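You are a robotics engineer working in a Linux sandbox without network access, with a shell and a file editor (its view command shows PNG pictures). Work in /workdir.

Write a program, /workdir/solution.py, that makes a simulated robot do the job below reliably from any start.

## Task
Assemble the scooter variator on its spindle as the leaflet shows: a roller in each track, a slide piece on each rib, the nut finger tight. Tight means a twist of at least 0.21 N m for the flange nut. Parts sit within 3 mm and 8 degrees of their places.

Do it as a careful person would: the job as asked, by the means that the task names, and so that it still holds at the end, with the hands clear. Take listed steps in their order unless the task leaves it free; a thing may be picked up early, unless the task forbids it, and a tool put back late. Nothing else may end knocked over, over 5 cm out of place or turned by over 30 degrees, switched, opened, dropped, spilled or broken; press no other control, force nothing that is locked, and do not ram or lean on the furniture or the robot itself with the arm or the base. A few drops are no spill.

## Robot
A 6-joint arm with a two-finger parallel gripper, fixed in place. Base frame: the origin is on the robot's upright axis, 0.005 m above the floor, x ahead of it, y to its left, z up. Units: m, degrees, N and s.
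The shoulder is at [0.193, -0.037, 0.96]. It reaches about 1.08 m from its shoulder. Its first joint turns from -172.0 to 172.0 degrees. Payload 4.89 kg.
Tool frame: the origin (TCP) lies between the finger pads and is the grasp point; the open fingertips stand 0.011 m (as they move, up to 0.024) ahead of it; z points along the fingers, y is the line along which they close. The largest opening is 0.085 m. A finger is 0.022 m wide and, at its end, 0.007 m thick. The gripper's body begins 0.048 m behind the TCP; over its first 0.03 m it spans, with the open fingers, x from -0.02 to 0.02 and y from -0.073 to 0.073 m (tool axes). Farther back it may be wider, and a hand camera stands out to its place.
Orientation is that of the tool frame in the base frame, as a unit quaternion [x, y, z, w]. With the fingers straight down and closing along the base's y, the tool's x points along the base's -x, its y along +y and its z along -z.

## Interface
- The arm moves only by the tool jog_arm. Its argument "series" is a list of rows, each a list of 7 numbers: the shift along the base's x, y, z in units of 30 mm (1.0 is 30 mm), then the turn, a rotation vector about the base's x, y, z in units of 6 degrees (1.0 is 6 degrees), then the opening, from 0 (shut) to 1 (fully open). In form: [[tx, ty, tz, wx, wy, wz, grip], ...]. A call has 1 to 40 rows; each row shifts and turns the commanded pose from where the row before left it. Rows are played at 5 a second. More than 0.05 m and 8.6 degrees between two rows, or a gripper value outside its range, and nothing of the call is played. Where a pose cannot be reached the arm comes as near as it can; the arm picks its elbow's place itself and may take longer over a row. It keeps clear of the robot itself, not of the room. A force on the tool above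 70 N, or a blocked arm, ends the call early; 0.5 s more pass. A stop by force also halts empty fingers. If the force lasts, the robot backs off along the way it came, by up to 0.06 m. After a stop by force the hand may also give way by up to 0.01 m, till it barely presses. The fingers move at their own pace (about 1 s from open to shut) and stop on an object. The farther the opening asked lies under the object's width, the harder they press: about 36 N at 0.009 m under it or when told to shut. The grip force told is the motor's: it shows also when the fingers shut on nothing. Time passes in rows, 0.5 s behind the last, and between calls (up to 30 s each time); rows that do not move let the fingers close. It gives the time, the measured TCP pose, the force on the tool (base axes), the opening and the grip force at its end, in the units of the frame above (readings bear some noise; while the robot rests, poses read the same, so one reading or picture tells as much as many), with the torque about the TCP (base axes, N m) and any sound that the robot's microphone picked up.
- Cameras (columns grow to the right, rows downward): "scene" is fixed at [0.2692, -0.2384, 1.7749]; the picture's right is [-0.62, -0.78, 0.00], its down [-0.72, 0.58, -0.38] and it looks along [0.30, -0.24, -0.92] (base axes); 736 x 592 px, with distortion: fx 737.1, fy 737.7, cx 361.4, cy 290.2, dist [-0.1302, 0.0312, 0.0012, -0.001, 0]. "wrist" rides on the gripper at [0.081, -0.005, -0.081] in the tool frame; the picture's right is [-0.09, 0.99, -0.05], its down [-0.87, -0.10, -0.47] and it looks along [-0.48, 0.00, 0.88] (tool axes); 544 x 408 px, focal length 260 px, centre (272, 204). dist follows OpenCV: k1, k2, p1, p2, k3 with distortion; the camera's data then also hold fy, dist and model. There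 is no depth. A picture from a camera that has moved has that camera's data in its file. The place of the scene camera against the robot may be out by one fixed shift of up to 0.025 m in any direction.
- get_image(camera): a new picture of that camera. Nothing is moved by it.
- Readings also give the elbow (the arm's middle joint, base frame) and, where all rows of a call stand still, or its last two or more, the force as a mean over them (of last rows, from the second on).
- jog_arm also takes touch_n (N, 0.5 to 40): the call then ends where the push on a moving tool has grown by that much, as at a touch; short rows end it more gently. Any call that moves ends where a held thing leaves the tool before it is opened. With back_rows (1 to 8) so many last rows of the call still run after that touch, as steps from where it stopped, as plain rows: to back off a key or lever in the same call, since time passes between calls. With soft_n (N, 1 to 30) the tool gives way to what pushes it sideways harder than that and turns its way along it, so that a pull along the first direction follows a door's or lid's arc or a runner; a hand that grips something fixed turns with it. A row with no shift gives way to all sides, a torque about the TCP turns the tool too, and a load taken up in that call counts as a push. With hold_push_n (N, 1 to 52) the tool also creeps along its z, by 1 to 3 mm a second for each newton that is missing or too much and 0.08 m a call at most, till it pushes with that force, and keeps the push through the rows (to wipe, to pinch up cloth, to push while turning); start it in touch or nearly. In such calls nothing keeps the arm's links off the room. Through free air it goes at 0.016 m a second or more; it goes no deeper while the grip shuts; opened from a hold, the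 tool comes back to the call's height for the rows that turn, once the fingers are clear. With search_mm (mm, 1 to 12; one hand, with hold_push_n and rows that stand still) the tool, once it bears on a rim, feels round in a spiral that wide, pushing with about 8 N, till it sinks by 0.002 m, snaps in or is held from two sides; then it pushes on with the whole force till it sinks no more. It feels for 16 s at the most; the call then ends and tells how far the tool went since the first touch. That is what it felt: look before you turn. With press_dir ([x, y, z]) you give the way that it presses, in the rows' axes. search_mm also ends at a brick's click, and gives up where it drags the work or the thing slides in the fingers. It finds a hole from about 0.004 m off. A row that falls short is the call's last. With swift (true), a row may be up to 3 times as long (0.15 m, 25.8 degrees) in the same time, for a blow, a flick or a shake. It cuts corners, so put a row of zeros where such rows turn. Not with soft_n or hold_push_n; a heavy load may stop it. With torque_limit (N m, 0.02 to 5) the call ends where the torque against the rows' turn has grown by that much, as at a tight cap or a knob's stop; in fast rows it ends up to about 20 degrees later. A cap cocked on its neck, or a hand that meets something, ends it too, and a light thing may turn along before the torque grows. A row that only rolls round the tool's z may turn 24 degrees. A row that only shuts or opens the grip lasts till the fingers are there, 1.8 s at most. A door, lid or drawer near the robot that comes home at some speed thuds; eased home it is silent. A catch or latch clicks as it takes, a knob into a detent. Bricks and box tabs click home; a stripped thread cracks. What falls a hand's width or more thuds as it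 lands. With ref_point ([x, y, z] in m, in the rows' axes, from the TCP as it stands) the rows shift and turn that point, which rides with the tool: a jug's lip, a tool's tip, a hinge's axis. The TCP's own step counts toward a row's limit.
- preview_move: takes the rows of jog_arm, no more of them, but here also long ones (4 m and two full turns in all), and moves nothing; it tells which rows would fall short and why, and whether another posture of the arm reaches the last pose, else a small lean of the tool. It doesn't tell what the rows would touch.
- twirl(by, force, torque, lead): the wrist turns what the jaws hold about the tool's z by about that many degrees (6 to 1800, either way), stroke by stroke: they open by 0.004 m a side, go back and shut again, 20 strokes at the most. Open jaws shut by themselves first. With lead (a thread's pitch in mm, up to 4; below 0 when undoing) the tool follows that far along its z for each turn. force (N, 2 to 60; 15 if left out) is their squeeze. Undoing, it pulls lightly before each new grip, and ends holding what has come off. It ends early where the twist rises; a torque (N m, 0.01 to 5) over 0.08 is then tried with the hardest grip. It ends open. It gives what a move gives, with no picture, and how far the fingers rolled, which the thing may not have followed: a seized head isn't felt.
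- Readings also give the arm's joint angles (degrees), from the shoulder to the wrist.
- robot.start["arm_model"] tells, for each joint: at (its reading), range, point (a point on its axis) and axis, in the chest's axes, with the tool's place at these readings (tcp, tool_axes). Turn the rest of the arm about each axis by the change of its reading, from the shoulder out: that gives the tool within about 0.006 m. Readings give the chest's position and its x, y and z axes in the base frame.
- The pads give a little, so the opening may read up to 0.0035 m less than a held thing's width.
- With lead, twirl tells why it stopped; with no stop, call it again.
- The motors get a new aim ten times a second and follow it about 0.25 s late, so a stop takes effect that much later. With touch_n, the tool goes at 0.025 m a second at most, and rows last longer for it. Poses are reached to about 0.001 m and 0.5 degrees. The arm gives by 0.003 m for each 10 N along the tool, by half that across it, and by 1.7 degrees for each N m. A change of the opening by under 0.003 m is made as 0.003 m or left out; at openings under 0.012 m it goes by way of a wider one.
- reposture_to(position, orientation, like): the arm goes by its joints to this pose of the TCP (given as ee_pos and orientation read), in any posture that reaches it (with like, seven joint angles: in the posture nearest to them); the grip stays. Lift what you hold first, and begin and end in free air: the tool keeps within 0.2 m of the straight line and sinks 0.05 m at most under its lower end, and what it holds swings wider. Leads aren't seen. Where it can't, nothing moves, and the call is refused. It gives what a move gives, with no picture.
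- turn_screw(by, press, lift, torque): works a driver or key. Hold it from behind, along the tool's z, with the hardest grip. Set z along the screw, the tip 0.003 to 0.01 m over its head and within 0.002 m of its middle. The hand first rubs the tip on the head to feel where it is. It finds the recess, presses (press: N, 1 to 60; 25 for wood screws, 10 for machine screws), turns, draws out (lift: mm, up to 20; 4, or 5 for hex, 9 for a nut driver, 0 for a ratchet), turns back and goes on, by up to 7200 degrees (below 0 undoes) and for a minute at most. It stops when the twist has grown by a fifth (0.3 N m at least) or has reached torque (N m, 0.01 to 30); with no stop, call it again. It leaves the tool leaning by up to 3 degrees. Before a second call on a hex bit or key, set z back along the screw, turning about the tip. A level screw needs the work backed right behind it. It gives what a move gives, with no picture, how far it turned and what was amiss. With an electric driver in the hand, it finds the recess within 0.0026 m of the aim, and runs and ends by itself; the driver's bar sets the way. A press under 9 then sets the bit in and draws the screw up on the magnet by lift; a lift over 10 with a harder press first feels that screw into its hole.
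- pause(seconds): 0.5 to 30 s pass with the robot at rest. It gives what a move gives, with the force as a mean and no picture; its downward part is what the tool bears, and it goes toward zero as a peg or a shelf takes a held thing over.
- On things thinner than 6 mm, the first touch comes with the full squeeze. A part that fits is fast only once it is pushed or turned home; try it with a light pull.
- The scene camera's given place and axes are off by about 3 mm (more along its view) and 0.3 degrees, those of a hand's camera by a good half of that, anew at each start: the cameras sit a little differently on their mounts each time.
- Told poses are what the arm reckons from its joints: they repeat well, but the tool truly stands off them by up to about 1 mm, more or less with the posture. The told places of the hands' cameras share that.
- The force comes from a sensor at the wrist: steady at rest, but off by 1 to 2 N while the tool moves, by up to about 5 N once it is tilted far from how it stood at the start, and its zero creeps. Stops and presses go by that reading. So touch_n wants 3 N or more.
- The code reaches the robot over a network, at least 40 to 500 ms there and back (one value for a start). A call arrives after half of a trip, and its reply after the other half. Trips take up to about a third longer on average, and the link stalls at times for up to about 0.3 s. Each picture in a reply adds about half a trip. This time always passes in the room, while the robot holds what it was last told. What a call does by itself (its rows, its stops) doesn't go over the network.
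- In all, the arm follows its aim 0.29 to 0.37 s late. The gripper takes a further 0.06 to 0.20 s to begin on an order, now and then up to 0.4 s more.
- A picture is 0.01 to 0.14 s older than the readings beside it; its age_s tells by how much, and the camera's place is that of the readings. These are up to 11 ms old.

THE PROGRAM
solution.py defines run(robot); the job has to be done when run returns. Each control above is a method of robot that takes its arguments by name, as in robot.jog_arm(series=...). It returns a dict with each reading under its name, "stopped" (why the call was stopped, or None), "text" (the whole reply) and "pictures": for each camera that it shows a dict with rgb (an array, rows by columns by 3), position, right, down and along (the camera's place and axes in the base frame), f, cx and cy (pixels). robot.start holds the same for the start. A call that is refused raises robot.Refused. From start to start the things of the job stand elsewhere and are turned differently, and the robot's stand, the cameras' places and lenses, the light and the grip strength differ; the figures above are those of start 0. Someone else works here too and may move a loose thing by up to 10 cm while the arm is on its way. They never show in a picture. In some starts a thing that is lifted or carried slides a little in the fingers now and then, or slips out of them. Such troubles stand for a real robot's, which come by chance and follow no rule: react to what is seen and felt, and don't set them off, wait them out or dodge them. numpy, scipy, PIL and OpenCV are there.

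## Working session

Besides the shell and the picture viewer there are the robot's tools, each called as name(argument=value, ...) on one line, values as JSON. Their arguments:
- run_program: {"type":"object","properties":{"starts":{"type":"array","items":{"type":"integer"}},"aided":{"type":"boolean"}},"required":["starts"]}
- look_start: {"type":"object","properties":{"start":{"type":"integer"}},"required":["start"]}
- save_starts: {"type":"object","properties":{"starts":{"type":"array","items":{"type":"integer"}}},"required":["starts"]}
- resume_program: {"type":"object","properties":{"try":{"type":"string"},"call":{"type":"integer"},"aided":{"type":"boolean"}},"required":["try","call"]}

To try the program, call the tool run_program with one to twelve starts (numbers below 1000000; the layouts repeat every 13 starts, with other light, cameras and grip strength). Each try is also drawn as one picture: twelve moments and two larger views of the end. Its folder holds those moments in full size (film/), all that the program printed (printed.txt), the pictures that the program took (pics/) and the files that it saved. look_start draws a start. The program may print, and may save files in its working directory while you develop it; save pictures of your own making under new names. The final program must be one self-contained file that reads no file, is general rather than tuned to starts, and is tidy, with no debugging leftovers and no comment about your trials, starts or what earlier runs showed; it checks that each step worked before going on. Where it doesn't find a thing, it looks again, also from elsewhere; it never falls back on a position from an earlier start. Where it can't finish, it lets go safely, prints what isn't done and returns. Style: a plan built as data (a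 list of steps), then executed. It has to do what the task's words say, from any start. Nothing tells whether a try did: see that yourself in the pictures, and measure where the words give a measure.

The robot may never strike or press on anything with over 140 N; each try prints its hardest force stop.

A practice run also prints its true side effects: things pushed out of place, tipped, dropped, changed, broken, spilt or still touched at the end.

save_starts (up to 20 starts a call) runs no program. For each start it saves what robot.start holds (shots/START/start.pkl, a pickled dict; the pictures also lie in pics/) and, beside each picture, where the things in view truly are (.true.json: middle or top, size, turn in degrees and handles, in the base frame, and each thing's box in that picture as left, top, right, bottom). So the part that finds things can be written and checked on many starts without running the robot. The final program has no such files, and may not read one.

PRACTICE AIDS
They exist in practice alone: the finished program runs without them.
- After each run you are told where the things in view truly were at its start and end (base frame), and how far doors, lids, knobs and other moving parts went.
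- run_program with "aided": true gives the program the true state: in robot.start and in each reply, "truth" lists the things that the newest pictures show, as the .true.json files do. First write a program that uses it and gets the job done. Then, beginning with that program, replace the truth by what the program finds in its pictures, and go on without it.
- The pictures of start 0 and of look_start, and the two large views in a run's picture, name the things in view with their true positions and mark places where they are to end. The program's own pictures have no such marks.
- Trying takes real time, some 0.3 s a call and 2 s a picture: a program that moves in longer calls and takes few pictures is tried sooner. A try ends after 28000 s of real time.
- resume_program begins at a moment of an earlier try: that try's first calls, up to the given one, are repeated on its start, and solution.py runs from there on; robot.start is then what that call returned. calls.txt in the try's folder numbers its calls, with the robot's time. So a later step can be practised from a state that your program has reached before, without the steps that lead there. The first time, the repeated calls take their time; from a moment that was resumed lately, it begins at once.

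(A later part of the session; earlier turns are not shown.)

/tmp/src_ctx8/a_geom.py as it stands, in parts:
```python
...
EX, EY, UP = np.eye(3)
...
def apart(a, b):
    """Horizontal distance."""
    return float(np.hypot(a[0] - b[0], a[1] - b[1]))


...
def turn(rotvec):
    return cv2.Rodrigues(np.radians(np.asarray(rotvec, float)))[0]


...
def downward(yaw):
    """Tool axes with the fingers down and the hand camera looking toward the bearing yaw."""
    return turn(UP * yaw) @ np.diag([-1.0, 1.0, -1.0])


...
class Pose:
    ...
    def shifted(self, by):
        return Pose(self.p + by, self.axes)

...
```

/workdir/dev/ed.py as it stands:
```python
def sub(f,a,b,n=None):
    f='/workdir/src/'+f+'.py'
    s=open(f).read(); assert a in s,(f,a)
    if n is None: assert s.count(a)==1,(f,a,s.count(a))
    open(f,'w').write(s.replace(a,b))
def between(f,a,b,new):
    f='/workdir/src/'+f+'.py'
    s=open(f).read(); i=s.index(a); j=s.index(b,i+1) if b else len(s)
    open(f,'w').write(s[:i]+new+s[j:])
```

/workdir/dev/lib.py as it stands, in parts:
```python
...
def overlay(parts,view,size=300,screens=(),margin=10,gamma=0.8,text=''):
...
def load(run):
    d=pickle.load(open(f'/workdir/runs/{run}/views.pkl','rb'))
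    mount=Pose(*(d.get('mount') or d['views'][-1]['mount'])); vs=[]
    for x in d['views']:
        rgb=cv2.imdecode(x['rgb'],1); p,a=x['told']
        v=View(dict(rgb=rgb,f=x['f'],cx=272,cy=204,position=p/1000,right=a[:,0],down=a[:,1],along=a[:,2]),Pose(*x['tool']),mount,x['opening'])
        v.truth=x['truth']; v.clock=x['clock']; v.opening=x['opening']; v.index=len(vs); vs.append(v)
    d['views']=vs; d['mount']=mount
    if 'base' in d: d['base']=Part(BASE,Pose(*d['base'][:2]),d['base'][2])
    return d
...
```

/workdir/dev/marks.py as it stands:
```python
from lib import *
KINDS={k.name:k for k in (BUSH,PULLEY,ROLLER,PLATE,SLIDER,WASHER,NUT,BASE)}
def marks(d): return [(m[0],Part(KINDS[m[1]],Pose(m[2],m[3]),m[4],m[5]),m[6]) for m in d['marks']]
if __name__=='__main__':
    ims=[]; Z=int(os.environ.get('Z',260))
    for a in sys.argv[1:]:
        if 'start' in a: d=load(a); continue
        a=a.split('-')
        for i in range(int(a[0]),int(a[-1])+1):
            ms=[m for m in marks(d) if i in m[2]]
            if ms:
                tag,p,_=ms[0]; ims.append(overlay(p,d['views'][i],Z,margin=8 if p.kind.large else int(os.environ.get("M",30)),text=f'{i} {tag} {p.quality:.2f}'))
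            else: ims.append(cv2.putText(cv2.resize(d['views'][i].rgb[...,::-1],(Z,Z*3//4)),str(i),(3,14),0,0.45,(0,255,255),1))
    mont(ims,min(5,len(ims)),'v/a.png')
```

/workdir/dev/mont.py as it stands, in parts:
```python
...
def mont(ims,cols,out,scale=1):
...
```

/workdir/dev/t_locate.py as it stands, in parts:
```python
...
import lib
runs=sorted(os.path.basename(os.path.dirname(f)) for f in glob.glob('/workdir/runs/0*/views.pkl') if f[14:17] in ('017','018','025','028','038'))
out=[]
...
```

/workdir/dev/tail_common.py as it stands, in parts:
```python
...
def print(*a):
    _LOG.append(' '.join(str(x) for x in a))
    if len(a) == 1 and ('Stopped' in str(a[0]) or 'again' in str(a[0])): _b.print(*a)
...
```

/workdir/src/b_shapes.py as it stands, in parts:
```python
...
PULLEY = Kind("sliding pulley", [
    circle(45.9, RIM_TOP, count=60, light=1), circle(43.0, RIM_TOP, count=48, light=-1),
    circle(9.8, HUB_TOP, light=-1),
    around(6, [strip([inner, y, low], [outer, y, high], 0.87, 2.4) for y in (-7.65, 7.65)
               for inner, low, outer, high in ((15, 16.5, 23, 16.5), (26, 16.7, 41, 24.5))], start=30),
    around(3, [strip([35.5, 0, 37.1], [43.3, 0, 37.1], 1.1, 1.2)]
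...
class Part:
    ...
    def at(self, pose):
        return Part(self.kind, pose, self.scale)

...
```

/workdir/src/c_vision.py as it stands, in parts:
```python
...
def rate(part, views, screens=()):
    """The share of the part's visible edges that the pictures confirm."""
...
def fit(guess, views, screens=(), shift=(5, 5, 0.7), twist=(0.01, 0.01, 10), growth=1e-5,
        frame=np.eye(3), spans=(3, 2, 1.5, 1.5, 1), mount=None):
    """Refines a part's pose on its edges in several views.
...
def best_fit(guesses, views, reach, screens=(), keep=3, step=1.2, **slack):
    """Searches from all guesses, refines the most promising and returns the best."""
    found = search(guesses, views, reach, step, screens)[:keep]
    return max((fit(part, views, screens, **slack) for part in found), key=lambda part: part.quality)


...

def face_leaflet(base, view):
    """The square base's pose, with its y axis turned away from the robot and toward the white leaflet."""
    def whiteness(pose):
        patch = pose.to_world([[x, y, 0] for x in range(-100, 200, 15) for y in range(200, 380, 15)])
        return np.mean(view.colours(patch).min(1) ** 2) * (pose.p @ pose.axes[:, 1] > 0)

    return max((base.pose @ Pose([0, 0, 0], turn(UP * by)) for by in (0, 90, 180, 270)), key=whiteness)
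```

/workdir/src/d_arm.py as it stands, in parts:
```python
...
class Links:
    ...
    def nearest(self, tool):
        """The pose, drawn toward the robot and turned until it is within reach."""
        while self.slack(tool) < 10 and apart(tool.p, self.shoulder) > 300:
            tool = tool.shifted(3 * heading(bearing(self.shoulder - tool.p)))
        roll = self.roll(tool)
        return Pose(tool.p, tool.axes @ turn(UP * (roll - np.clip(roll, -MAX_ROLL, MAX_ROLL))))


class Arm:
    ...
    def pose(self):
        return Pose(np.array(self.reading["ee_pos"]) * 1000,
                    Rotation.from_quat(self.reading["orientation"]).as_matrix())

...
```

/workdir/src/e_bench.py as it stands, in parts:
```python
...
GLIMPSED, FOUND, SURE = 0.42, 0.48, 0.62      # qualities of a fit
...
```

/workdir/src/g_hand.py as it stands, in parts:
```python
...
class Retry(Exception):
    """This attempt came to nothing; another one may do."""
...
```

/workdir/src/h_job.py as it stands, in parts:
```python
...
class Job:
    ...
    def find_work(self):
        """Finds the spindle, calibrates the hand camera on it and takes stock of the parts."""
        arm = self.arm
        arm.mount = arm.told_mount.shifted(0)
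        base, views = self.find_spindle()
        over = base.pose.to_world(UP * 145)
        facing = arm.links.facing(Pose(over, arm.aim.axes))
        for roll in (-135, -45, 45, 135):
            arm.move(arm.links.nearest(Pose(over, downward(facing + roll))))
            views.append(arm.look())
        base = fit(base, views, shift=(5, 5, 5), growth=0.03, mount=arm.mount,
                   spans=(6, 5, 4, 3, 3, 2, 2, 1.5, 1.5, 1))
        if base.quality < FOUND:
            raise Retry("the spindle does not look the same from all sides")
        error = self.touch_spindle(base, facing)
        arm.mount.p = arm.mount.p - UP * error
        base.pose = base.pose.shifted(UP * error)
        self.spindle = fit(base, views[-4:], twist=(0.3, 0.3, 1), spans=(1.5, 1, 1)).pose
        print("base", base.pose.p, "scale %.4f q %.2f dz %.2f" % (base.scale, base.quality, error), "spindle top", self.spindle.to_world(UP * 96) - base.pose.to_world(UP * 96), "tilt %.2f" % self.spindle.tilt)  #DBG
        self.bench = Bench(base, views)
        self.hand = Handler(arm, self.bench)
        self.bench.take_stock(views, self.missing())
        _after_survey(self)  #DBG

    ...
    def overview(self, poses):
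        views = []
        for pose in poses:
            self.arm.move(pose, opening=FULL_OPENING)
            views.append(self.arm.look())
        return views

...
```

run_program(starts=[104,113,114,115,116,117,118,119,120,121,122,123])

```text
start 104: the program ran to its end; ended at 780 s after 428 calls; force stops 0; side effects: none; picture: runs/039_start104/film.png
truly, at the start (base frame, m): steel drive bush middle [0.586, -0.378, 0.752], turned -45.0 degrees; sliding pulley middle [0.801, -0.302, 0.754], turned -142.0 degrees; green roller middle [0.571, -0.734, 0.743], turned 92.0 degrees; green roller middle [0.576, -0.429, 0.743], turned 90.0 degrees; green roller middle [0.639, -0.581, 0.743], turned -100.0 degrees; green roller middle [0.735, -0.324, 0.743], turned 19.0 degrees; green roller middle [0.464, -0.704, 0.743], turned 125.0 degrees; green roller middle [0.693, -0.295, 0.743], turned -176.0 degrees; gold ramp plate middle [0.845, -0.398, 0.742], turned -64.0 degrees; white slide piece middle [0.737, -0.534, 0.743], turned 177.0 degrees; white slide piece middle [0.662, -0.313, 0.743], turned 65.0 degrees; white slide piece middle [0.648, -0.28, 0.743], turned -17.0 degrees; black thrust washer middle [0.513, -0.529, 0.748], turned -158.0 degrees; flange nut middle [0.519, -0.37, 0.741], turned -50.0 degrees
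truly, at the end (base frame, m): sliding pulley middle [0.692, -0.441, 0.793], turned -144.0 degrees; green roller middle [0.712, -0.45, 0.793], turned 157.0 degrees; green roller middle [0.672, -0.432, 0.793], turned -24.0 degrees; green roller middle [0.71, -0.429, 0.793], turned 36.0 degrees; green roller middle [0.69, -0.42, 0.793], turned -84.0 degrees; gold ramp plate middle [0.692, -0.441, 0.814], turned -24.0 degrees; white slide piece middle [0.677, -0.475, 0.811], turned -114.0 degrees; white slide piece middle [0.671, -0.411, 0.811], turned 126.0 degrees; white slide piece middle [0.729, -0.437, 0.811], turned 6.0 degrees; black thrust washer middle [0.693, -0.441, 0.822], turned -56.0 degrees; flange nut middle [0.693, -0.441, 0.829], turned -63.0 degrees; scooter variator leaflet middle [0.844, -0.647, 0.875], turned -142.0 degrees

start 113: the program ran to its end; ended at 1920 s after 1281 calls; force stops 0; side effects: none; picture: runs/039_start113/film.png
truly, at the start (base frame, m): steel drive bush middle [0.54, -0.319, 0.767], turned 90.0 degrees; sliding pulley middle [0.542, -0.225, 0.769], turned 127.0 degrees; green roller middle [0.67, -0.376, 0.763], turned -167.0 degrees; green roller middle [0.648, -0.206, 0.76], turned 48.0 degrees; green roller middle [0.533, -0.554, 0.767], turned -126.0 degrees; green roller middle [0.494, -0.452, 0.757], turned 57.0 degrees; green roller middle [0.715, -0.42, 0.758], turned 136.0 degrees; green roller middle [0.414, -0.436, 0.758], turned 2.0 degrees; gold ramp plate middle [0.688, -0.221, 0.757], turned -91.0 degrees; white slide piece middle [0.448, -0.5, 0.758], turned 62.0 degrees; white slide piece middle [0.502, -0.418, 0.755], turned 23.0 degrees; white slide piece middle [0.482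, -0.358, 0.758], turned 75.0 degrees; black thrust washer middle [0.571, -0.613, 0.763], turned -73.0 degrees; flange nut middle [0.495, -0.399, 0.756], turned -112.0 degrees
truly, at the end (base frame, m): steel drive bush middle [0.611, -0.408, 0.806], turned 90.0 degrees; sliding pulley middle [0.611, -0.408, 0.808], turned 150.0 degrees; green roller middle [0.67, -0.376, 0.763], turned -167.0 degrees; green roller middle [0.591, -0.419, 0.808], turned -150.0 degrees; green roller middle [0.611, -0.43, 0.808], turned 90.0 degrees; green roller middle [0.715, -0.42, 0.758], turned 136.0 degrees; green roller middle [0.593, -0.397, 0.808], turned -30.0 degrees; gold ramp plate middle [0.688, -0.221, 0.757], turned -91.0 degrees; white slide piece middle [0.448, -0.5, 0.758], turned 62.0 degrees; white slide piece middle [0.502, -0.418, 0.755], turned 23.0 degrees; white slide piece middle [0.482, -0.358, 0.758], turned 75.0 degrees; black thrust washer middle [0.571, -0.613, 0.763], turned -73.0 degrees; flange nut middle [0.495, -0.399, 0.756], turned -112.0 degrees; scooter variator leaflet middle [0.863, -0.442, 0.879], turned -90.0 degrees
roller 2 into a track: the part does not sit in its seat; trying again
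roller 3 into a track: the roller did not go into its track; trying again
roller 3 into a track: the roller did not go into its track; trying again
roller 3 into a track: the roller did not go into its track; trying again
roller 3 into a track: the roller did not go into its track; trying again
roller 3 into a track: the roller did not go into its track; trying again
roller 3 into a track: the roller did not go into its track; trying again
roller 3 into a track: the roller did not go into its track; trying again
roller 3 into a track: the roller did not go into its track; trying again
roller 3 into a track: the roller did not go into its track; trying again
roller 3 into a track: the roller did not go into its track; trying again
roller 3 into a track: the roller is not where it was seen; trying again
roller 3 into a track: the part does not sit in its seat; trying again
Stopped: 12 attempts came to nothing

start 114: the program ran to its end; ended at 946 s after 512 calls; force stops 0; side effects: none; picture: runs/039_start114/film.png
truly, at the start (base frame, m): steel drive bush middle [0.771, 0.212, 0.758], turned 152.0 degrees; sliding pulley middle [0.664, 0.215, 0.76], turned -13.0 degrees; green roller middle [0.903, 0.204, 0.749], turned -160.0 degrees; green roller middle [0.695, -0.17, 0.749], turned 114.0 degrees; green roller middle [0.791, -0.081, 0.759], turned -30.0 degrees; green roller middle [0.923, 0.167, 0.749], turned -144.0 degrees; green roller middle [0.756, 0.124, 0.755], turned 96.0 degrees; green roller middle [0.718, 0.123, 0.749], turned -152.0 degrees; gold ramp plate middle [0.821, 0.28, 0.748], turned -76.0 degrees; white slide piece middle [0.805, 0.249, 0.752], turned 86.0 degrees; white slide piece middle [0.937, -0.181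, 0.75], turned 135.0 degrees; white slide piece middle [0.631, 0.114, 0.75], turned -145.0 degrees; black thrust washer middle [0.862, -0.028, 0.755], turned -111.0 degrees; flange nut middle [0.916, 0.099, 0.748], turned 25.0 degrees
truly, at the end (base frame, m): sliding pulley middle [0.807, 0.109, 0.798], turned -75.0 degrees; gold ramp plate middle [0.807, 0.109, 0.818], turned -74.0 degrees; white slide piece middle [0.816, 0.144, 0.816], turned 76.0 degrees; white slide piece middle [0.833, 0.084, 0.816], turned -45.0 degrees; white slide piece middle [0.773, 0.1, 0.816], turned -165.0 degrees; black thrust washer middle [0.807, 0.11, 0.826], turned -42.0 degrees; flange nut middle [0.807, 0.11, 0.834], turned -73.0 degrees; scooter variator leaflet middle [1.071, 0.149, 0.879], turned -71.0 degrees
roller 1 into a track: the fingers did not close on the part as planned; trying again

start 115: the program ran to its end; ended at 1053 s after 462 calls; force stops 0; side effects: none; picture: runs/039_start115/film.png
truly, at the start (base frame, m): steel drive bush middle [0.749, 0.264, 0.76], turned -64.0 degrees; sliding pulley middle [0.825, 0.216, 0.762], turned -106.0 degrees; green roller middle [0.934, -0.104, 0.751], turned -168.0 degrees; green roller middle [0.887, 0.018, 0.756], turned -121.0 degrees; green roller middle [0.907, 0.126, 0.756], turned -110.0 degrees; green roller middle [0.658, -0.205, 0.751], turned 179.0 degrees; green roller middle [0.914, -0.175, 0.751], turned 4.0 degrees; green roller middle [0.723, 0.031, 0.751], turned 107.0 degrees; gold ramp plate middle [0.986, 0.218, 0.75], turned -103.0 degrees; white slide piece middle [0.692, -0.197, 0.751], turned 6.0 degrees; white slide piece middle [0.755, 0.13, 0.751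], turned 129.0 degrees; white slide piece middle [0.846, -0.051, 0.761], turned -142.0 degrees; black thrust washer middle [0.778, -0.129, 0.756], turned -120.0 degrees; flange nut middle [0.739, 0.09, 0.749], turned 112.0 degrees
truly, at the end (base frame, m): sliding pulley middle [0.862, 0.073, 0.8], turned -105.0 degrees; gold ramp plate middle [0.862, 0.073, 0.821], turned -105.0 degrees; white slide piece middle [0.888, 0.099, 0.819], turned 45.0 degrees; white slide piece middle [0.827, 0.083, 0.819], turned 165.0 degrees; white slide piece middle [0.872, 0.038, 0.819], turned -75.0 degrees; black thrust washer middle [0.863, 0.073, 0.829], turned -105.0 degrees; flange nut middle [0.863, 0.073, 0.837], turned 178.0 degrees; scooter variator leaflet middle [1.088, -0.099, 0.88], turned -95.0 degrees

start 116: the program ran to its end; ended at 1084 s after 461 calls; force stops 0; side effects: none; picture: runs/039_start116/film.png
truly, at the start (base frame, m): steel drive bush middle [0.762, -0.033, 0.766], turned -61.0 degrees; sliding pulley middle [0.705, 0.481, 0.768], turned 100.0 degrees; green roller middle [0.909, 0.014, 0.756], turned -167.0 degrees; green roller middle [0.636, 0.026, 0.756], turned 21.0 degrees; green roller middle [0.877, 0.226, 0.756], turned 108.0 degrees; green roller middle [0.884, 0.544, 0.756], turned 49.0 degrees; green roller middle [0.857, 0.266, 0.767], turned 119.0 degrees; green roller middle [0.804, 0.271, 0.762], turned -89.0 degrees; gold ramp plate middle [0.809, 0.433, 0.755], turned -103.0 degrees; white slide piece middle [0.83, 0.221, 0.767], turned 60.0 degrees; white slide piece middle [0.628, 0.356, 0.757], turned 115.0 degrees; white slide piece middle [0.629, 0.112, 0.757], turned -73.0 degrees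; black thrust washer middle [0.829, 0.179, 0.763], turned -62.0 degrees; flange nut middle [0.709, 0.296, 0.755], turned -163.0 degrees
truly, at the end (base frame, m): sliding pulley middle [0.805, 0.323, 0.807], turned 27.0 degrees; gold ramp plate middle [0.805, 0.323, 0.829], turned -93.0 degrees; white slide piece middle [0.823, 0.289, 0.826], turned -62.0 degrees; white slide piece middle [0.826, 0.355, 0.826], turned 57.0 degrees; white slide piece middle [0.768, 0.325, 0.826], turned 177.0 degrees; black thrust washer middle [0.805, 0.323, 0.837], turned -47.0 degrees; flange nut middle [0.805, 0.323, 0.845], turned -126.0 degrees; scooter variator leaflet middle [1.076, 0.281, 0.877], turned -105.0 degrees
sliding pulley over the bush: the sliding pulley is not where it was seen; trying again

start 117: the program ran to its end; ended at 1051 s after 554 calls; force stops 0; side effects: none; picture: runs/039_start117/film.png
truly, at the start (base frame, m): steel drive bush middle [0.586, -0.378, 0.752], turned -45.0 degrees; sliding pulley middle [0.801, -0.302, 0.754], turned -142.0 degrees; green roller middle [0.57, -0.734, 0.743], turned 92.0 degrees; green roller middle [0.57, -0.422, 0.743], turned 66.0 degrees; green roller middle [0.639, -0.582, 0.743], turned -100.0 degrees; green roller middle [0.735, -0.324, 0.743], turned 19.0 degrees; green roller middle [0.463, -0.705, 0.743], turned 125.0 degrees; green roller middle [0.693, -0.295, 0.743], turned -176.0 degrees; gold ramp plate middle [0.845, -0.398, 0.742], turned -64.0 degrees; white slide piece middle [0.737, -0.534, 0.743], turned 177.0 degrees; white slide piece middle [0.662, -0.313, 0.743], turned 65.0 degrees; white slide piece middle [0.648, -0.281, 0.743], turned -17.0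 degrees; black thrust washer middle [0.513, -0.529, 0.748], turned -158.0 degrees; flange nut middle [0.519, -0.37, 0.741], turned -50.0 degrees
truly, at the end (base frame, m): sliding pulley middle [0.692, -0.441, 0.793], turned -143.0 degrees; gold ramp plate middle [0.692, -0.442, 0.814], turned -23.0 degrees; white slide piece middle [0.678, -0.475, 0.811], turned -114.0 degrees; white slide piece middle [0.67, -0.411, 0.811], turned 126.0 degrees; white slide piece middle [0.729, -0.437, 0.811], turned 7.0 degrees; black thrust washer middle [0.693, -0.441, 0.822], turned -53.0 degrees; flange nut middle [0.692, -0.441, 0.829], turned -65.0 degrees; scooter variator leaflet middle [0.844, -0.647, 0.875], turned -142.0 degrees
roller 1 into a track: the part slipped out of the fingers; trying again
flange nut on and finger tight: the part slipped out of the fingers; trying again
flange nut on and finger tight: the part slipped out of the fingers; trying again

start 118: the program ran to its end; ended at 790 s after 395 calls; force stops 0; side effects: none; picture: runs/039_start118/film.png
truly, at the start (base frame, m): steel drive bush middle [0.787, -0.077, 0.764], turned 10.0 degrees; sliding pulley middle [0.686, 0.299, 0.766], turned 136.0 degrees; green roller middle [0.869, 0.126, 0.755], turned 58.0 degrees; green roller middle [0.663, 0.2, 0.755], turned 177.0 degrees; green roller middle [0.698, -0.173, 0.755], turned 112.0 degrees; green roller middle [0.567, 0.05, 0.755], turned -171.0 degrees; green roller middle [0.758, -0.112, 0.755], turned -134.0 degrees; green roller middle [0.843, 0.051, 0.755], turned 169.0 degrees; gold ramp plate middle [0.835, 0.359, 0.754], turned 45.0 degrees; white slide piece middle [0.653, -0.061, 0.765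], turned -161.0 degrees; white slide piece middle [0.545, -0.018, 0.755], turned 156.0 degrees; white slide piece middle [0.599, 0.316, 0.755], turned 56.0 degrees; black thrust washer middle [0.695, -0.035, 0.762], turned -109.0 degrees; flange nut middle [0.643, 0.421, 0.753], turned 150.0 degrees
truly, at the end (base frame, m): sliding pulley middle [0.745, 0.184, 0.803], turned 140.0 degrees; gold ramp plate middle [0.745, 0.183, 0.824], turned 19.0 degrees; white slide piece middle [0.757, 0.151, 0.821], turned -71.0 degrees; white slide piece middle [0.769, 0.211, 0.821], turned 51.0 degrees; white slide piece middle [0.71, 0.191, 0.821], turned 170.0 degrees; black thrust washer middle [0.746, 0.184, 0.831], turned -95.0 degrees; flange nut middle [0.745, 0.184, 0.839], turned -110.0 degrees; scooter variator leaflet middle [0.992, 0.084, 0.878], turned -99.0 degrees

start 119: the program ran to its end; ended at 900 s after 479 calls; force stops 0; side effects: none; picture: runs/039_start119/film.png
truly, at the start (base frame, m): steel drive bush middle [0.663, 0.124, 0.75], turned 86.0 degrees; sliding pulley middle [0.778, 0.23, 0.752], turned -98.0 degrees; green roller middle [0.625, -0.23, 0.741], turned -143.0 degrees; green roller middle [0.642, 0.049, 0.741], turned -15.0 degrees; green roller middle [0.68, -0.232, 0.741], turned 162.0 degrees; green roller middle [0.88, 0.19, 0.742], turned 6.0 degrees; green roller middle [0.771, -0.173, 0.751], turned -173.0 degrees; green roller middle [0.922, 0.081, 0.741], turned 170.0 degrees; gold ramp plate middle [0.899, 0.181, 0.74], turned -93.0 degrees; white slide piece middle [0.953, 0.17, 0.741], turned -68.0 degrees; white slide piece middle [0.775, 0.096, 0.747], turned -124.0 degrees; white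 slide piece middle [0.779, -0.095, 0.751], turned -69.0 degrees; black thrust washer middle [0.722, -0.156, 0.746], turned -92.0 degrees; flange nut middle [0.7, 0.259, 0.739], turned 42.0 degrees
truly, at the end (base frame, m): sliding pulley middle [0.81, 0.043, 0.792], turned -106.0 degrees; green roller middle [0.794, 0.06, 0.792], turned 134.0 degrees; gold ramp plate middle [0.81, 0.043, 0.813], turned -106.0 degrees; white slide piece middle [0.837, 0.07, 0.811], turned 44.0 degrees; white slide piece middle [0.774, 0.054, 0.811], turned 164.0 degrees; white slide piece middle [0.819, 0.007, 0.811], turned -76.0 degrees; black thrust washer middle [0.81, 0.044, 0.822], turned 10.0 degrees; flange nut middle [0.81, 0.044, 0.83], turned 49.0 degrees; scooter variator leaflet middle [1.037, -0.067, 0.864], turned -107.0 degrees

start 120: the program ran to its end; ended at 1010 s after 475 calls; force stops 0; side effects: none; picture: runs/039_start120/film.png
truly, at the start (base frame, m): steel drive bush middle [0.696, 0.168, 0.761], turned -45.0 degrees; sliding pulley middle [0.629, 0.222, 0.764], turned 151.0 degrees; green roller middle [0.719, -0.013, 0.762], turned 49.0 degrees; green roller middle [0.62, -0.136, 0.752], turned -49.0 degrees; green roller middle [0.703, -0.156, 0.752], turned -19.0 degrees; green roller middle [0.872, -0.157, 0.752], turned 28.0 degrees; green roller middle [0.874, 0.196, 0.752], turned -44.0 degrees; green roller middle [0.686, 0.068, 0.752], turned 174.0 degrees; gold ramp plate middle [0.855, 0.305, 0.751], turned 137.0 degrees; white slide piece middle [0.658, 0.134, 0.752], turned -35.0 degrees; white slide piece middle [0.78, 0.254, 0.752], turned 41.0 degrees; white slide piece middle [0.917, 0.156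, 0.752], turned 104.0 degrees; black thrust washer middle [0.714, -0.103, 0.757], turned -87.0 degrees; flange nut middle [0.612, 0.083, 0.75], turned -162.0 degrees
truly, at the end (base frame, m): sliding pulley middle [0.782, 0.135, 0.803], turned 140.0 degrees; green roller middle [0.764, 0.151, 0.803], turned 141.0 degrees; green roller middle [0.786, 0.157, 0.803], turned 78.0 degrees; green roller middle [0.76, 0.127, 0.803], turned 20.0 degrees; gold ramp plate middle [0.782, 0.135, 0.825], turned 140.0 degrees; white slide piece middle [0.744, 0.142, 0.822], turned 170.0 degrees; white slide piece middle [0.806, 0.164, 0.822], turned 50.0 degrees; white slide piece middle [0.795, 0.1, 0.822], turned -70.0 degrees; black thrust washer middle [0.782, 0.136, 0.833], turned -117.0 degrees; flange nut middle [0.782, 0.135, 0.841], turned 12.0 degrees; scooter variator leaflet middle [1.055, 0.072, 0.878], turned -105.0 degrees
sliding pulley over the bush: the part slipped out of the fingers; trying again

start 121: the program ran to its end; ended at 989 s after 477 calls; force stops 0; side effects: none; picture: runs/039_start121/film.png
truly, at the start (base frame, m): steel drive bush middle [0.62, 0.097, 0.758], turned 99.0 degrees; sliding pulley middle [0.633, 0.399, 0.761], turned -140.0 degrees; green roller middle [0.725, 0.079, 0.759], turned 56.0 degrees; green roller middle [0.77, 0.164, 0.759], turned 6.0 degrees; green roller middle [0.925, 0.155, 0.749], turned -106.0 degrees; green roller middle [0.866, -0.005, 0.747], turned 51.0 degrees; green roller middle [0.619, 0.181, 0.749], turned -61.0 degrees; green roller middle [0.833, 0.33, 0.755], turned -138.0 degrees; gold ramp plate middle [0.88, 0.398, 0.748], turned -92.0 degrees; white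 slide piece middle [0.686, 0.208, 0.749], turned -70.0 degrees; white slide piece middle [0.85, 0.27, 0.755], turned -34.0 degrees; white slide piece middle [0.696, 0.244, 0.749], turned 109.0 degrees; black thrust washer middle [0.752, 0.037, 0.755], turned -100.0 degrees; flange nut middle [0.686, 0.305, 0.747], turned -3.0 degrees
truly, at the end (base frame, m): sliding pulley middle [0.795, 0.269, 0.801], turned 147.0 degrees; gold ramp plate middle [0.795, 0.269, 0.822], turned -93.0 degrees; white slide piece middle [0.758, 0.271, 0.82], turned 177.0 degrees; white slide piece middle [0.813, 0.235, 0.82], turned -63.0 degrees; white slide piece middle [0.816, 0.301, 0.82], turned 57.0 degrees; black thrust washer middle [0.796, 0.269, 0.831], turned -85.0 degrees; flange nut middle [0.796, 0.269, 0.839], turned 76.0 degrees; scooter variator leaflet middle [1.065, 0.205, 0.864], turned -94.0 degrees

start 122: the program ran to its end; ended at 1132 s after 485 calls; force stops 0; side effects: none; picture: runs/039_start122/film.png
truly, at the start (base frame, m): steel drive bush middle [0.72, 0.281, 0.751], turned -45.0 degrees; sliding pulley middle [0.784, 0.385, 0.753], turned -64.0 degrees; green roller middle [0.848, 0.114, 0.742], turned 0.0 degrees; green roller middle [0.804, 0.148, 0.742], turned 11.0 degrees; green roller middle [0.945, -0.092, 0.742], turned 176.0 degrees; green roller middle [0.942, 0.216, 0.747], turned 133.0 degrees; green roller middle [0.976, -0.026, 0.742], turned 4.0 degrees; green roller middle [0.825, 0.027, 0.752], turned 23.0 degrees; gold ramp plate middle [0.959, 0.374, 0.741], turned -95.0 degrees; white slide piece middle [0.794, 0.196, 0.742], turned 25.0 degrees; white slide piece middle [0.716, 0.192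, 0.742], turned -86.0 degrees; white slide piece middle [0.811, 0.07, 0.752], turned 38.0 degrees; black thrust washer middle [0.875, 0.041, 0.747], turned -117.0 degrees; flange nut middle [0.855, 0.3, 0.74], turned 28.0 degrees
truly, at the end (base frame, m): sliding pulley middle [0.888, 0.202, 0.792], turned -93.0 degrees; gold ramp plate middle [0.887, 0.202, 0.813], turned -93.0 degrees; white slide piece middle [0.904, 0.169, 0.81], turned -63.0 degrees; white slide piece middle [0.851, 0.204, 0.81], turned 177.0 degrees; scooter variator leaflet middle [1.153, 0.121, 0.862], turned -87.0 degrees

start 123: the program ran to its end; ended at 868 s after 463 calls; force stops 0; side effects: none; picture: runs/039_start123/film.png
truly, at the start (base frame, m): steel drive bush middle [0.717, 0.271, 0.764], turned -63.0 degrees; sliding pulley middle [0.754, 0.411, 0.766], turned 13.0 degrees; green roller middle [0.686, -0.066, 0.755], turned 65.0 degrees; green roller middle [0.748, 0.211, 0.755], turned 94.0 degrees; green roller middle [0.989, -0.016, 0.755], turned -35.0 degrees; green roller middle [0.673, 0.125, 0.755], turned -59.0 degrees; green roller middle [0.665, 0.011, 0.755], turned 128.0 degrees; green roller middle [0.703, 0.241, 0.755], turned -120.0 degrees; gold ramp plate middle [0.907, 0.385, 0.754], turned -102.0 degrees; white slide piece middle [0.659, 0.214, 0.755], turned -134.0 degrees; white slide piece middle [0.823, -0.061, 0.755], turned -144.0 degrees; white slide piece middle [0.938, 0.19, 0.755], turned -126.0 degrees; black thrust washer middle [0.848, 0.026, 0.76], turned -76.0 degrees; flange nut middle [0.865, 0.311, 0.753], turned 120.0 degrees
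truly, at the end (base frame, m): sliding pulley middle [0.853, 0.228, 0.805], turned 23.0 degrees; gold ramp plate middle [0.854, 0.227, 0.826], turned -96.0 degrees; white slide piece middle [0.816, 0.232, 0.824], turned 173.0 degrees; white slide piece middle [0.875, 0.258, 0.824], turned 54.0 degrees; white slide piece middle [0.868, 0.194, 0.824], turned -66.0 degrees; black thrust washer middle [0.853, 0.228, 0.834], turned 27.0 degrees; flange nut middle [0.853, 0.228, 0.842], turned -136.0 degrees; scooter variator leaflet middle [1.119, 0.228, 0.87], turned -91.0 degrees
```

```bash
cd /workdir && grep -L "is assembled" runs/039_start*/log.txt; head -110 runs/039_start113/log.txt | cut -c1-150 | sed 's/stopped in row.*//' | tail -92
```

```text
runs/039_start113/log.txt
  over [ 0.1  -0.09 62.77] roll 31 lean [-0.23  0.11  0.  ]
  bears, left 1.27 [-0.42 -0.26  1.27] 
  confirm OK pulley [20, 21] q 0.80 [-0.96  0.49  1.26] lean 0.3 r 1.1 z 38.4 t 174.2
     pulley [1.64 0.18] -0.2 q 0.78
  search seat again roller [22, 23] q 0.05 [-21.19   0.67  60.65] tilt 90
     pulley [1.64 0.32] -0.2 q 0.73
  search seat again roller [24, 25] q 0.05 [-11.78 -23.29  59.11] tilt 89
     pulley [1.78 0.31] -0.1 q 0.79
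  search seat again roller [26, 27] q 0.09 [ 10.33 -20.93  60.61] tilt 122
     pulley [1.78 0.21] -0.2 q 0.75
  search seat again roller [28, 29] q 0.06 [22.06  0.19 59.82] tilt 90
     pulley [1.76 0.23] -0.1 q 0.79
  search seat again roller [30, 31] q 0.06 [12.5  16.12 59.82] tilt 125
     pulley [1.77 0.16] -0.2 q 0.82
  search seat again roller [32, 33] q 0.09 [-10.41  17.85  60.19] tilt 89
  under disc [np.float64(-0.27), np.float64(-0.24), np.float64(-0.22), np.float64(-0.11)]
inspect roller [43, 44] q 0.79 moved [-0.83 -4.48  0.25] foot 10.7 lean 0.7 tilt 91
pick roller final True lean [0. 0. 0.] roll -67 open 20.8 tips 21.7 
  left 0.9 width 12.9 view 45 q 0.66 before [-9.35 -0.48 28.24] after [-9.36  0.   28.24] dyaw 1.5
  in hand 46 [-0.53 -0.    0.62] [-0.   -0.14 -0.29] q 0.54 0.57 px 0.2 open 12.9 
     pulley [ 0.66 -0.61] -0.2 q 0.32
  bears, left 5.06 [-0.09  5.06 -0.45] 
  bears, left 1.06 [-0.77  1.06  1.22] 
     pulley [1.28 0.12] -2.6 q 0.75
  confirm OK roller [47, 48] q 0.68 [-0.66  1.71  0.03] lean 2.4 r 22.5 z 56.7 t 297.9
     pulley [1.26 0.3 ] -2.7 q 0.76
  search seat again roller [49, 50] q 0.07 [-19.48   0.7   60.56] tilt 124
     pulley [1.07 0.37] -2.7 q 0.74
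  search seat again roller [51, 52] q 0.07 [ -9.27 -17.19  61.07] tilt 40
     pulley [1.09 0.22] -2.7 q 0.76
  search seat again roller [53, 54] q 0.08 [21.21 -2.95 59.99] tilt 140
     pulley [ 0.99 -0.02] -2.7 q 0.79
  search seat again roller [55, 56] q 0.06 [13.41 17.24 57.69] tilt 90
     pulley [1.03 0.22] -2.7 q 0.80
  search seat again roller [57, 58] q 0.09 [-11.14  19.12  60.55] tilt 56
  under disc [np.float64(-0.28), np.float64(-0.18), np.float64(-0.17), np.float64(-0.06)]
inspect roller [68, 69] q 0.86 moved [-0.   -0.03  0.91] foot 0.8 lean 0.8 tilt 91
pick roller final True lean [-0. -0.  0.] roll 68 open 20.8 tips 11.9 
  left -0.0 width 12.9 view 70 q 0.56 before [-9.73  0.33 27.25] after [-9.38 -0.   27.25] dyaw 1.5
  in hand 71 [-0.67 -0.01  0.64] [-0.   -0.15 -0.06] q 0.49 0.57 px 0.3 open 12.9 
     pulley [0.43 0.26] -2.7 q 0.58
  bears, left 3.46 [-0.64  3.46 -0.05] 
  bears, left 4.56 [-0.02  4.56  1.22] 
  bears, left 3.96 [-0.34  3.96 -0.86] 
  bears, left 3.96 [-0.    3.96 -0.  ] 
  bears, left 3.56 [-0.38  3.56  2.3 ] 
  bears, left 0.46 [-0.46  0.46 -2.11] 
     pulley [ 2.42 -0.28] -1.4 q 0.23
  confirm BAD roller [72, 73] q 0.38 [-1.36 -2.39  4.38] lean 28.2 r 21.6 z 60.9 t 424.3
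     pulley [-0.09 -2.25] 2.9 q 0.29
  confirm BAD roller [74, 75] q 0.47 [-3.45  1.72 -1.05] lean 45.2 r 25.3 z 55.6 t 433.0
     pulley [1.86 0.08] 1.2 q 0.19
  confirm BAD roller [76, 77] q 0.26 [-2.61 -1.4   0.18] lean 1.3 r 23.1 z 56.8 t 443.1
roller 2 into a track: the part does not sit in its seat; trying again
     pulley [ 0.06 -0.68] 1.4 q 0.63
stock [('ramp p', np.float64(0.54)), ('roller', np.float64(0.52))] 11 of 11
     pulley [-0.52 -1.46] 1.4 q 0.76
  confirm OK roller [84, 85] q 0.61 [-0.74  0.05  0.9 ] lean 3.8 r 23.2 z 57.5 t 480.9
inspect roller [86, 87] q 0.61 moved [-1.54 -0.6   1.25] foot 3.0 lean 8.3 tilt 82
  not level 0.51
pick roller final True lean [  0. -13.   0.] roll 78 open 20.8 tips 8.7 
  left -0.3 width 12.9 view 88 q 0.49 before [-9.37  0.12 27.06] after [-9.74  0.01 27.12] dyaw -1.7
  in hand 89 [-0.72  0.02  0.49] [-0.   -0.13  0.39] q 0.39 0.54 px 0.6 open 12.9 
     pulley [-1.71  0.37] 1.4 q 0.20
  bears, left 6.17 [-0.83  6.17  0.52] 
  bears, left 6.97 [-0.03  6.97  0.73] 
  bears, left 6.17 [-0.93  6.17 -1.48] 
  bears, left 6.67 [-0.43  6.67  0.23] 
  bears, left 5.97 [-0.64  5.97  2.53] 
  bears, left 5.87 [-0.53  5.86 -2.07] 
  bears, left 6.77 [-0.03  6.77  0.43] 
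  bears, left 6.57 [-0.33  6.57 -0.57] 
  bears, left 6.87 [-0.34  6.87  2.33] 
  bears, left 7.47 [ 0.17  7.46 -2.17] 
roller 3 into a track: the roller did not go into its track; trying again
  set down [-120.      0.      7.66] left 1.4 lean [ 0. -0.  0.] drop 0.7
     pulley [-0.95 -0.15] 9.4 q 0.66
stock [('ramp p', np.float64(0.54)), ('roller', np.float64(0.52))] 10 of 10
true up sliding pulley [-0.13  0.96 -0.  ] 9.4
     pulley [-0.76 -0.21] 0.1 q 0.79
inspect roller [98, 99] q 0.89 moved [ 2.36 -1.82  0.99] foot 0.9 lean 1.0 tilt 91
pick roller final True lean [0. 0. 0.] roll -52 open 20.8 tips 12.0 
  left -0.2 width 12.9 view 100 q 0.64 before [-8.99 -0.33 27.11] after [-9.21 -0.   27.11] dyaw -0.0
  in hand 101 [-0.53  0.    0.58] [-0.   -0.11 -0.29] q 0.58 0.61 px 0.2 open 12.9 
     pulley [-0.77  0.83] 0.1 q 0.08
  bears, left 4.96 [-1.51  4.96 -0.47] 
  bears, left 8.46 [0.23 8.46 1.59] 
  bears, left 6.86 [-0.14  6.86 -1.8 ] 
  bears, left 6.76 [-0.3   6.76  0.2 ] 
  bears, left 7.16 [-0.24  7.17  2.9 ] 
  bears, left 6.76 [-0.06  6.76 -2.7 ] 
  bears, left 6.26 [-0.09  6.26  0.3 ] 
```

```bash
cd /workdir && head -18 runs/039_start113/log.txt | cut -c1-170; cd dev; cat > t_113.py <<'E'
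from marks import *
d=load('039_start113'); M=marks(d); V=d['views']
pu=[m[1] for m in M if m[0]=='confirm' and m[1].kind is PULLEY][0]
mont([overlay(pu,V[i],380,margin=25,text=str(i)) for i in map(int,sys.argv[1:])],4,'/workdir/v/a.png')
E
python3 t_113.py 21 46 48 71 72 73 75 77 85 89 101 112
```

```text
rough q 0.86
located q 0.82 [-10.35   1.49   2.96]
base [ 613.09 -406.25  749.71] scale 1.0298 q 0.63 dz 7.63 spindle top [-0.03  0.02  0.12] tilt 0.04
stock [('slidin', np.float64(0.53)), ('ramp p', np.float64(0.54)), ('roller', np.float64(0.57)), ('roller', np.float64(0.47)), ('roller', np.float64(0.47)), ('roller', np
inspect drive bush [10, 11] q 0.72 moved [ 0.76 -1.77  0.07] foot 0.3 lean 0.6 tilt 1
pick drive bush final True lean [-0.  0.  0.] roll -7 open 27.6 tips 16.6 
  left -0.3 width 19.2 view 12 q 0.30 before [ 0.23  0.62 22.39] after [ 0.03  0.46 22.39] dyaw 0.0
  in hand 13 [-0.09 -0.    2.1 ] [-0.   -0.59 -0.01] q 0.27 0.30 px 2.2 open 19.2 
  over [-0.05  0.09 62.85] roll 2 lean [-0.31  0.2   0.  ]
  bears, left 59.25 [ 0.22  0.24 59.25] stopped in row 4: the force on
   NOTE the tool went since the first touch [-0.0006, -0.0031, -0.0587] 125.3
   STOP stopped in row 3: it sank and bears again, or is held from two sides; the commanded pose is now the measured o 125.3
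  search [-0.85 -2.81  0.55] stopped in row 3: it sank and bears again, or is held from two sides; the commanded pose is now the measured one
  confirm OK e bush [14, 15] q 0.70 [ 0.64 -2.18 -0.78] lean 0.7 r 2.3 z 37.2 t 133.4
inspect sliding pulley [16, 17] q 0.86 moved [ 0.68 -1.59  0.07] foot 0.1 lean 0.2 tilt 0
pick sliding pulley final True lean [0. 0. 0.] roll 1 open 35.2 tips 20.7 
  left 0.1 width 26.4 view 18 q 0.78 before [ 0.15 -0.03 23.9 ] after [-0.12  1.85 23.9 ] dyaw 0.2
  in hand 19 [-0.1   0.19  0.18] [0.   0.09 0.  ] q 0.77 0.80 px 0.4 open 26.4 
```

View /workdir/v/a.png

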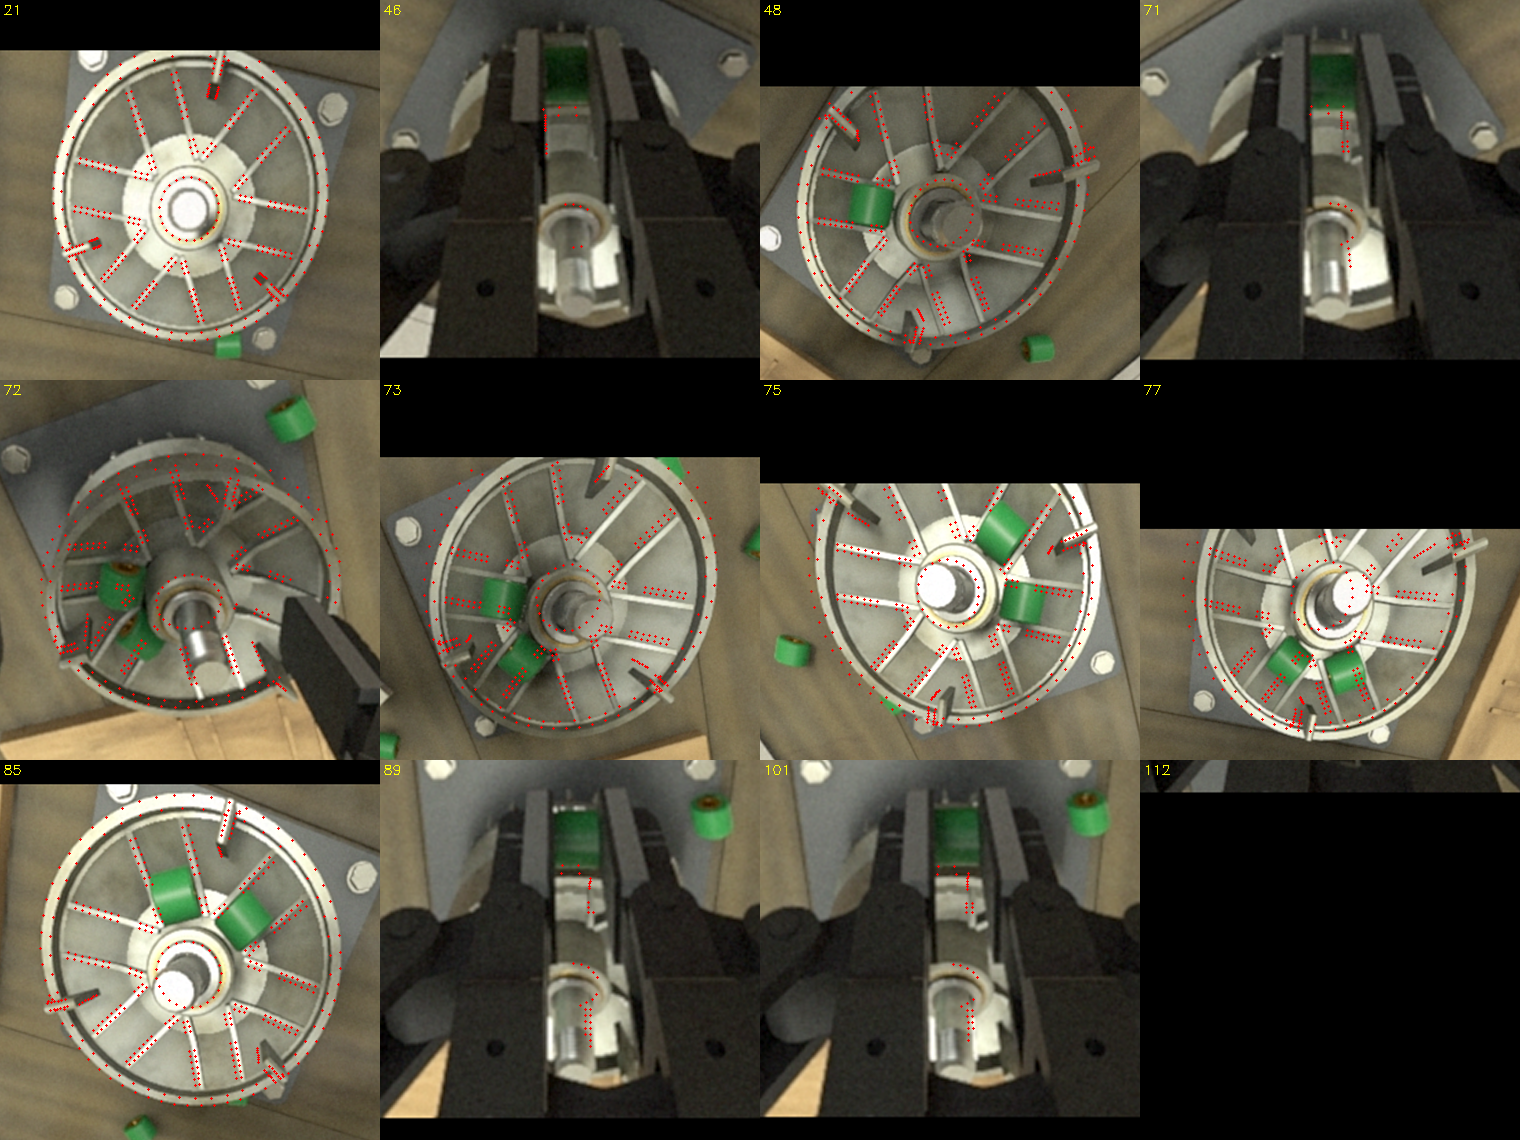

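```bash
cd /workdir/dev && python3 - <<'E'
from ed import *
sub('c_vision','''def face_leaflet(base, view):''','''def calibrate(mount, base, views, all_round):
    """Refines the base and, in place, the hand camera's mount, until all views agree.

    An error in the mount turns with the hand, so it cancels out over views taken evenly all round.
    """
    places = np.array([best_fit([base], [view], 20, shift=(5, 5, 0.01), growth=0.03).pose.p for view in all_round])
    errors = [error @ view.tool.axes for error, view in zip(places - places.mean(0), all_round)]
    mount.p = mount.p - np.mean(errors, 0)
    return fit(base.at(Pose(places.mean(0), base.pose.axes)), views + all_round, shift=(5, 5, 5), growth=0.03,
               mount=mount, spans=(6, 5, 4, 3, 3, 2, 2, 1.5, 1.5, 1))


def face_leaflet(base, view):''')
between('h_job','''        for roll in (-135, -45, 45, 135):''','''        error = self.touch_spindle''','''        all_round = self.overview([arm.links.nearest(Pose(over, downward(facing + roll)))
                                   for roll in (-135, -45, 45, 135)])
        base = calibrate(arm.mount, base, views, all_round)
        views += all_round
        if min(rate(base, [view]) for view in all_round) < 0.7 * max(base.quality, SURE):
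            raise Retry("the spindle does not look the same from all sides")
''')
sub('h_job','fit(base, views[-4:], twist','fit(base, all_round, twist')
E
cat > t_calib.py <<'E'
from lib import *
runs=sorted(os.path.basename(os.path.dirname(f)) for f in glob.glob('/workdir/runs/0*/views.pkl') if f[14:17] in ('025','028','038','039'))
rng=np.random.default_rng(1)
for run in runs[int(sys.argv[1])::2]:
    raw=pickle.load(open(f'/workdir/runs/{run}/views.pkl','rb'))
    if 'base' not in raw: continue
    raw['views']=raw['views'][:10]; pickle.dump(raw,open('/tmp/x%s.pkl'%sys.argv[1],'wb')); os.makedirs('/workdir/runs/_t'+sys.argv[1],exist_ok=True); os.replace('/tmp/x%s.pkl'%sys.argv[1],'/workdir/runs/_t%s/views.pkl'%sys.argv[1]) if 0 else None
    d=load(run); V=d['views'][:10]; m=d['mount']; old=Pose(m.p.copy(),m.axes.copy()); res=[]
    for k in range(3):
        m.p,m.axes=[np.array(a) for a in raw['views'][0]['mount']]; told=m.p.copy()
        if k: m.p=m.p+rng.normal(0,2.5,3)*[1,1,0]; m.axes=turn(rng.normal(0,0.25,3))@m.axes
        b=best_fit([d['base'].at(d['base'].pose.shifted(UP*z)) for z in range(-12,13,3)],V[:4],18,step=1.5,shift=(5,5,5),growth=0.03)
        b=calibrate(m,b,V[:6],V[6:10]); res.append((b.quality,min(rate(b,[v]) for v in V[6:]),apart(b.pose.p,d['base'].pose.p),apart(m.p,old.p),apart(m.p,told)))
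    res=np.array(res); print(run[9:],'q%.2f/%.2f min%.2f d%.1f m%.1f told%.1f'%(res[0,0],res[:,0].min(),res[:,1].min(),res[:,2].max(),res[:,3].max(),res[0,4]),end=' | ')
E
sed -i '/raw\[.views.\]=raw/d' t_calib.py
(python3 t_calib.py 0 > /tmp/s0 & python3 t_calib.py 1 > /tmp/s1; wait); cat /tmp/s0 /tmp/s1
```

```text
39 q0.79/0.79 min0.75 d0.0 m0.0 told0.5 | 41 q0.84/0.84 min0.78 d0.0 m0.0 told5.4 | 45 q0.85/0.85 min0.81 d0.0 m0.0 told3.9 | 47 q0.85/0.85 min0.82 d0.0 m0.0 told0.8 | 1024 q0.85/0.85 min0.81 d0.0 m0.0 told1.7 | 43 q0.77/0.77 min0.71 d0.0 m0.0 told4.1 | 50 q0.83/0.83 min0.80 d0.0 m0.0 told2.2 | 52 q0.85/0.85 min0.80 d0.0 m0.0 told2.9 | 57 q0.86/0.86 min0.81 d0.0 m0.0 told2.4 | 101 q0.85/0.85 min0.82 d0.0 m0.0 told1.9 | 103 q0.79/0.79 min0.73 d0.0 m0.0 told0.5 | 105 q0.80/0.80 min0.74 d0.0 m0.0 told1.1 | 107 q0.82/0.82 min0.77 d0.0 m0.0 told2.1 | 109 q0.86/0.86 min0.81 d0.0 m0.0 told1.4 | 111 q0.78/0.78 min0.73 d0.0 m0.0 told1.1 | 104 q0.85/0.85 min0.84 d0.0 m0.0 told1.0 | 114 q0.86/0.86 min0.82 d0.0 m0.0 told2.1 | 116 q0.82/0.82 min0.77 d0.0 m0.0 told3.1 | 118 q0.85/0.85 min0.80 d0.0 m0.0 told0.8 | 120 q0.86/0.86 min0.82 d0.0 m0.0 told2.7 | 122 q0.85/0.85 min0.81 d0.0 m0.0 told1.3 | 40 q0.82/0.82 min0.79 d0.0 m0.0 told2.0 | 42 q0.85/0.85 min0.79 d0.0 m0.0 told2.2 | 44 q0.86/0.86 min0.82 d0.0 m0.0 told0.6 | 46 q0.85/0.85 min0.80 d0.0 m0.0 told3.6 | 48 q0.88/0.88 min0.83 d0.0 m0.0 told5.3 | 1028 q0.87/0.87 min0.83 d0.0 m0.0 told1.7 | 49 q0.81/0.81 min0.76 d0.2 m0.2 told3.8 | 51 q0.84/0.84 min0.80 d0.0 m0.1 told2.5 | 54 q0.85/0.85 min0.81 d0.0 m0.0 told2.7 | 60 q0.85/0.85 min0.79 d0.0 m0.0 told0.6 | 102 q0.85/0.85 min0.81 d0.0 m0.0 told2.1 | 106 q0.87/0.87 min0.83 d0.0 m0.0 told2.9 | 108 q0.78/0.78 min0.75 d0.0 m0.0 told2.9 | 110 q0.85/0.85 min0.81 d0.0 m0.0 told1.5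 | 112 q0.82/0.82 min0.77 d0.0 m0.0 told2.4 | 113 q0.84/0.84 min0.79 d2.6 m2.6 told4.6 | 115 q0.82/0.82 min0.78 d0.0 m0.0 told1.7 | 117 q0.88/0.88 min0.83 d0.0 m0.0 told3.1 | 119 q0.82/0.82 min0.79 d0.0 m0.0 told1.8 | 121 q0.84/0.84 min0.79 d0.0 m0.0 told2.5 | 123 q0.82/0.82 min0.78 d0.0 m0.0 told2.6 | 
```

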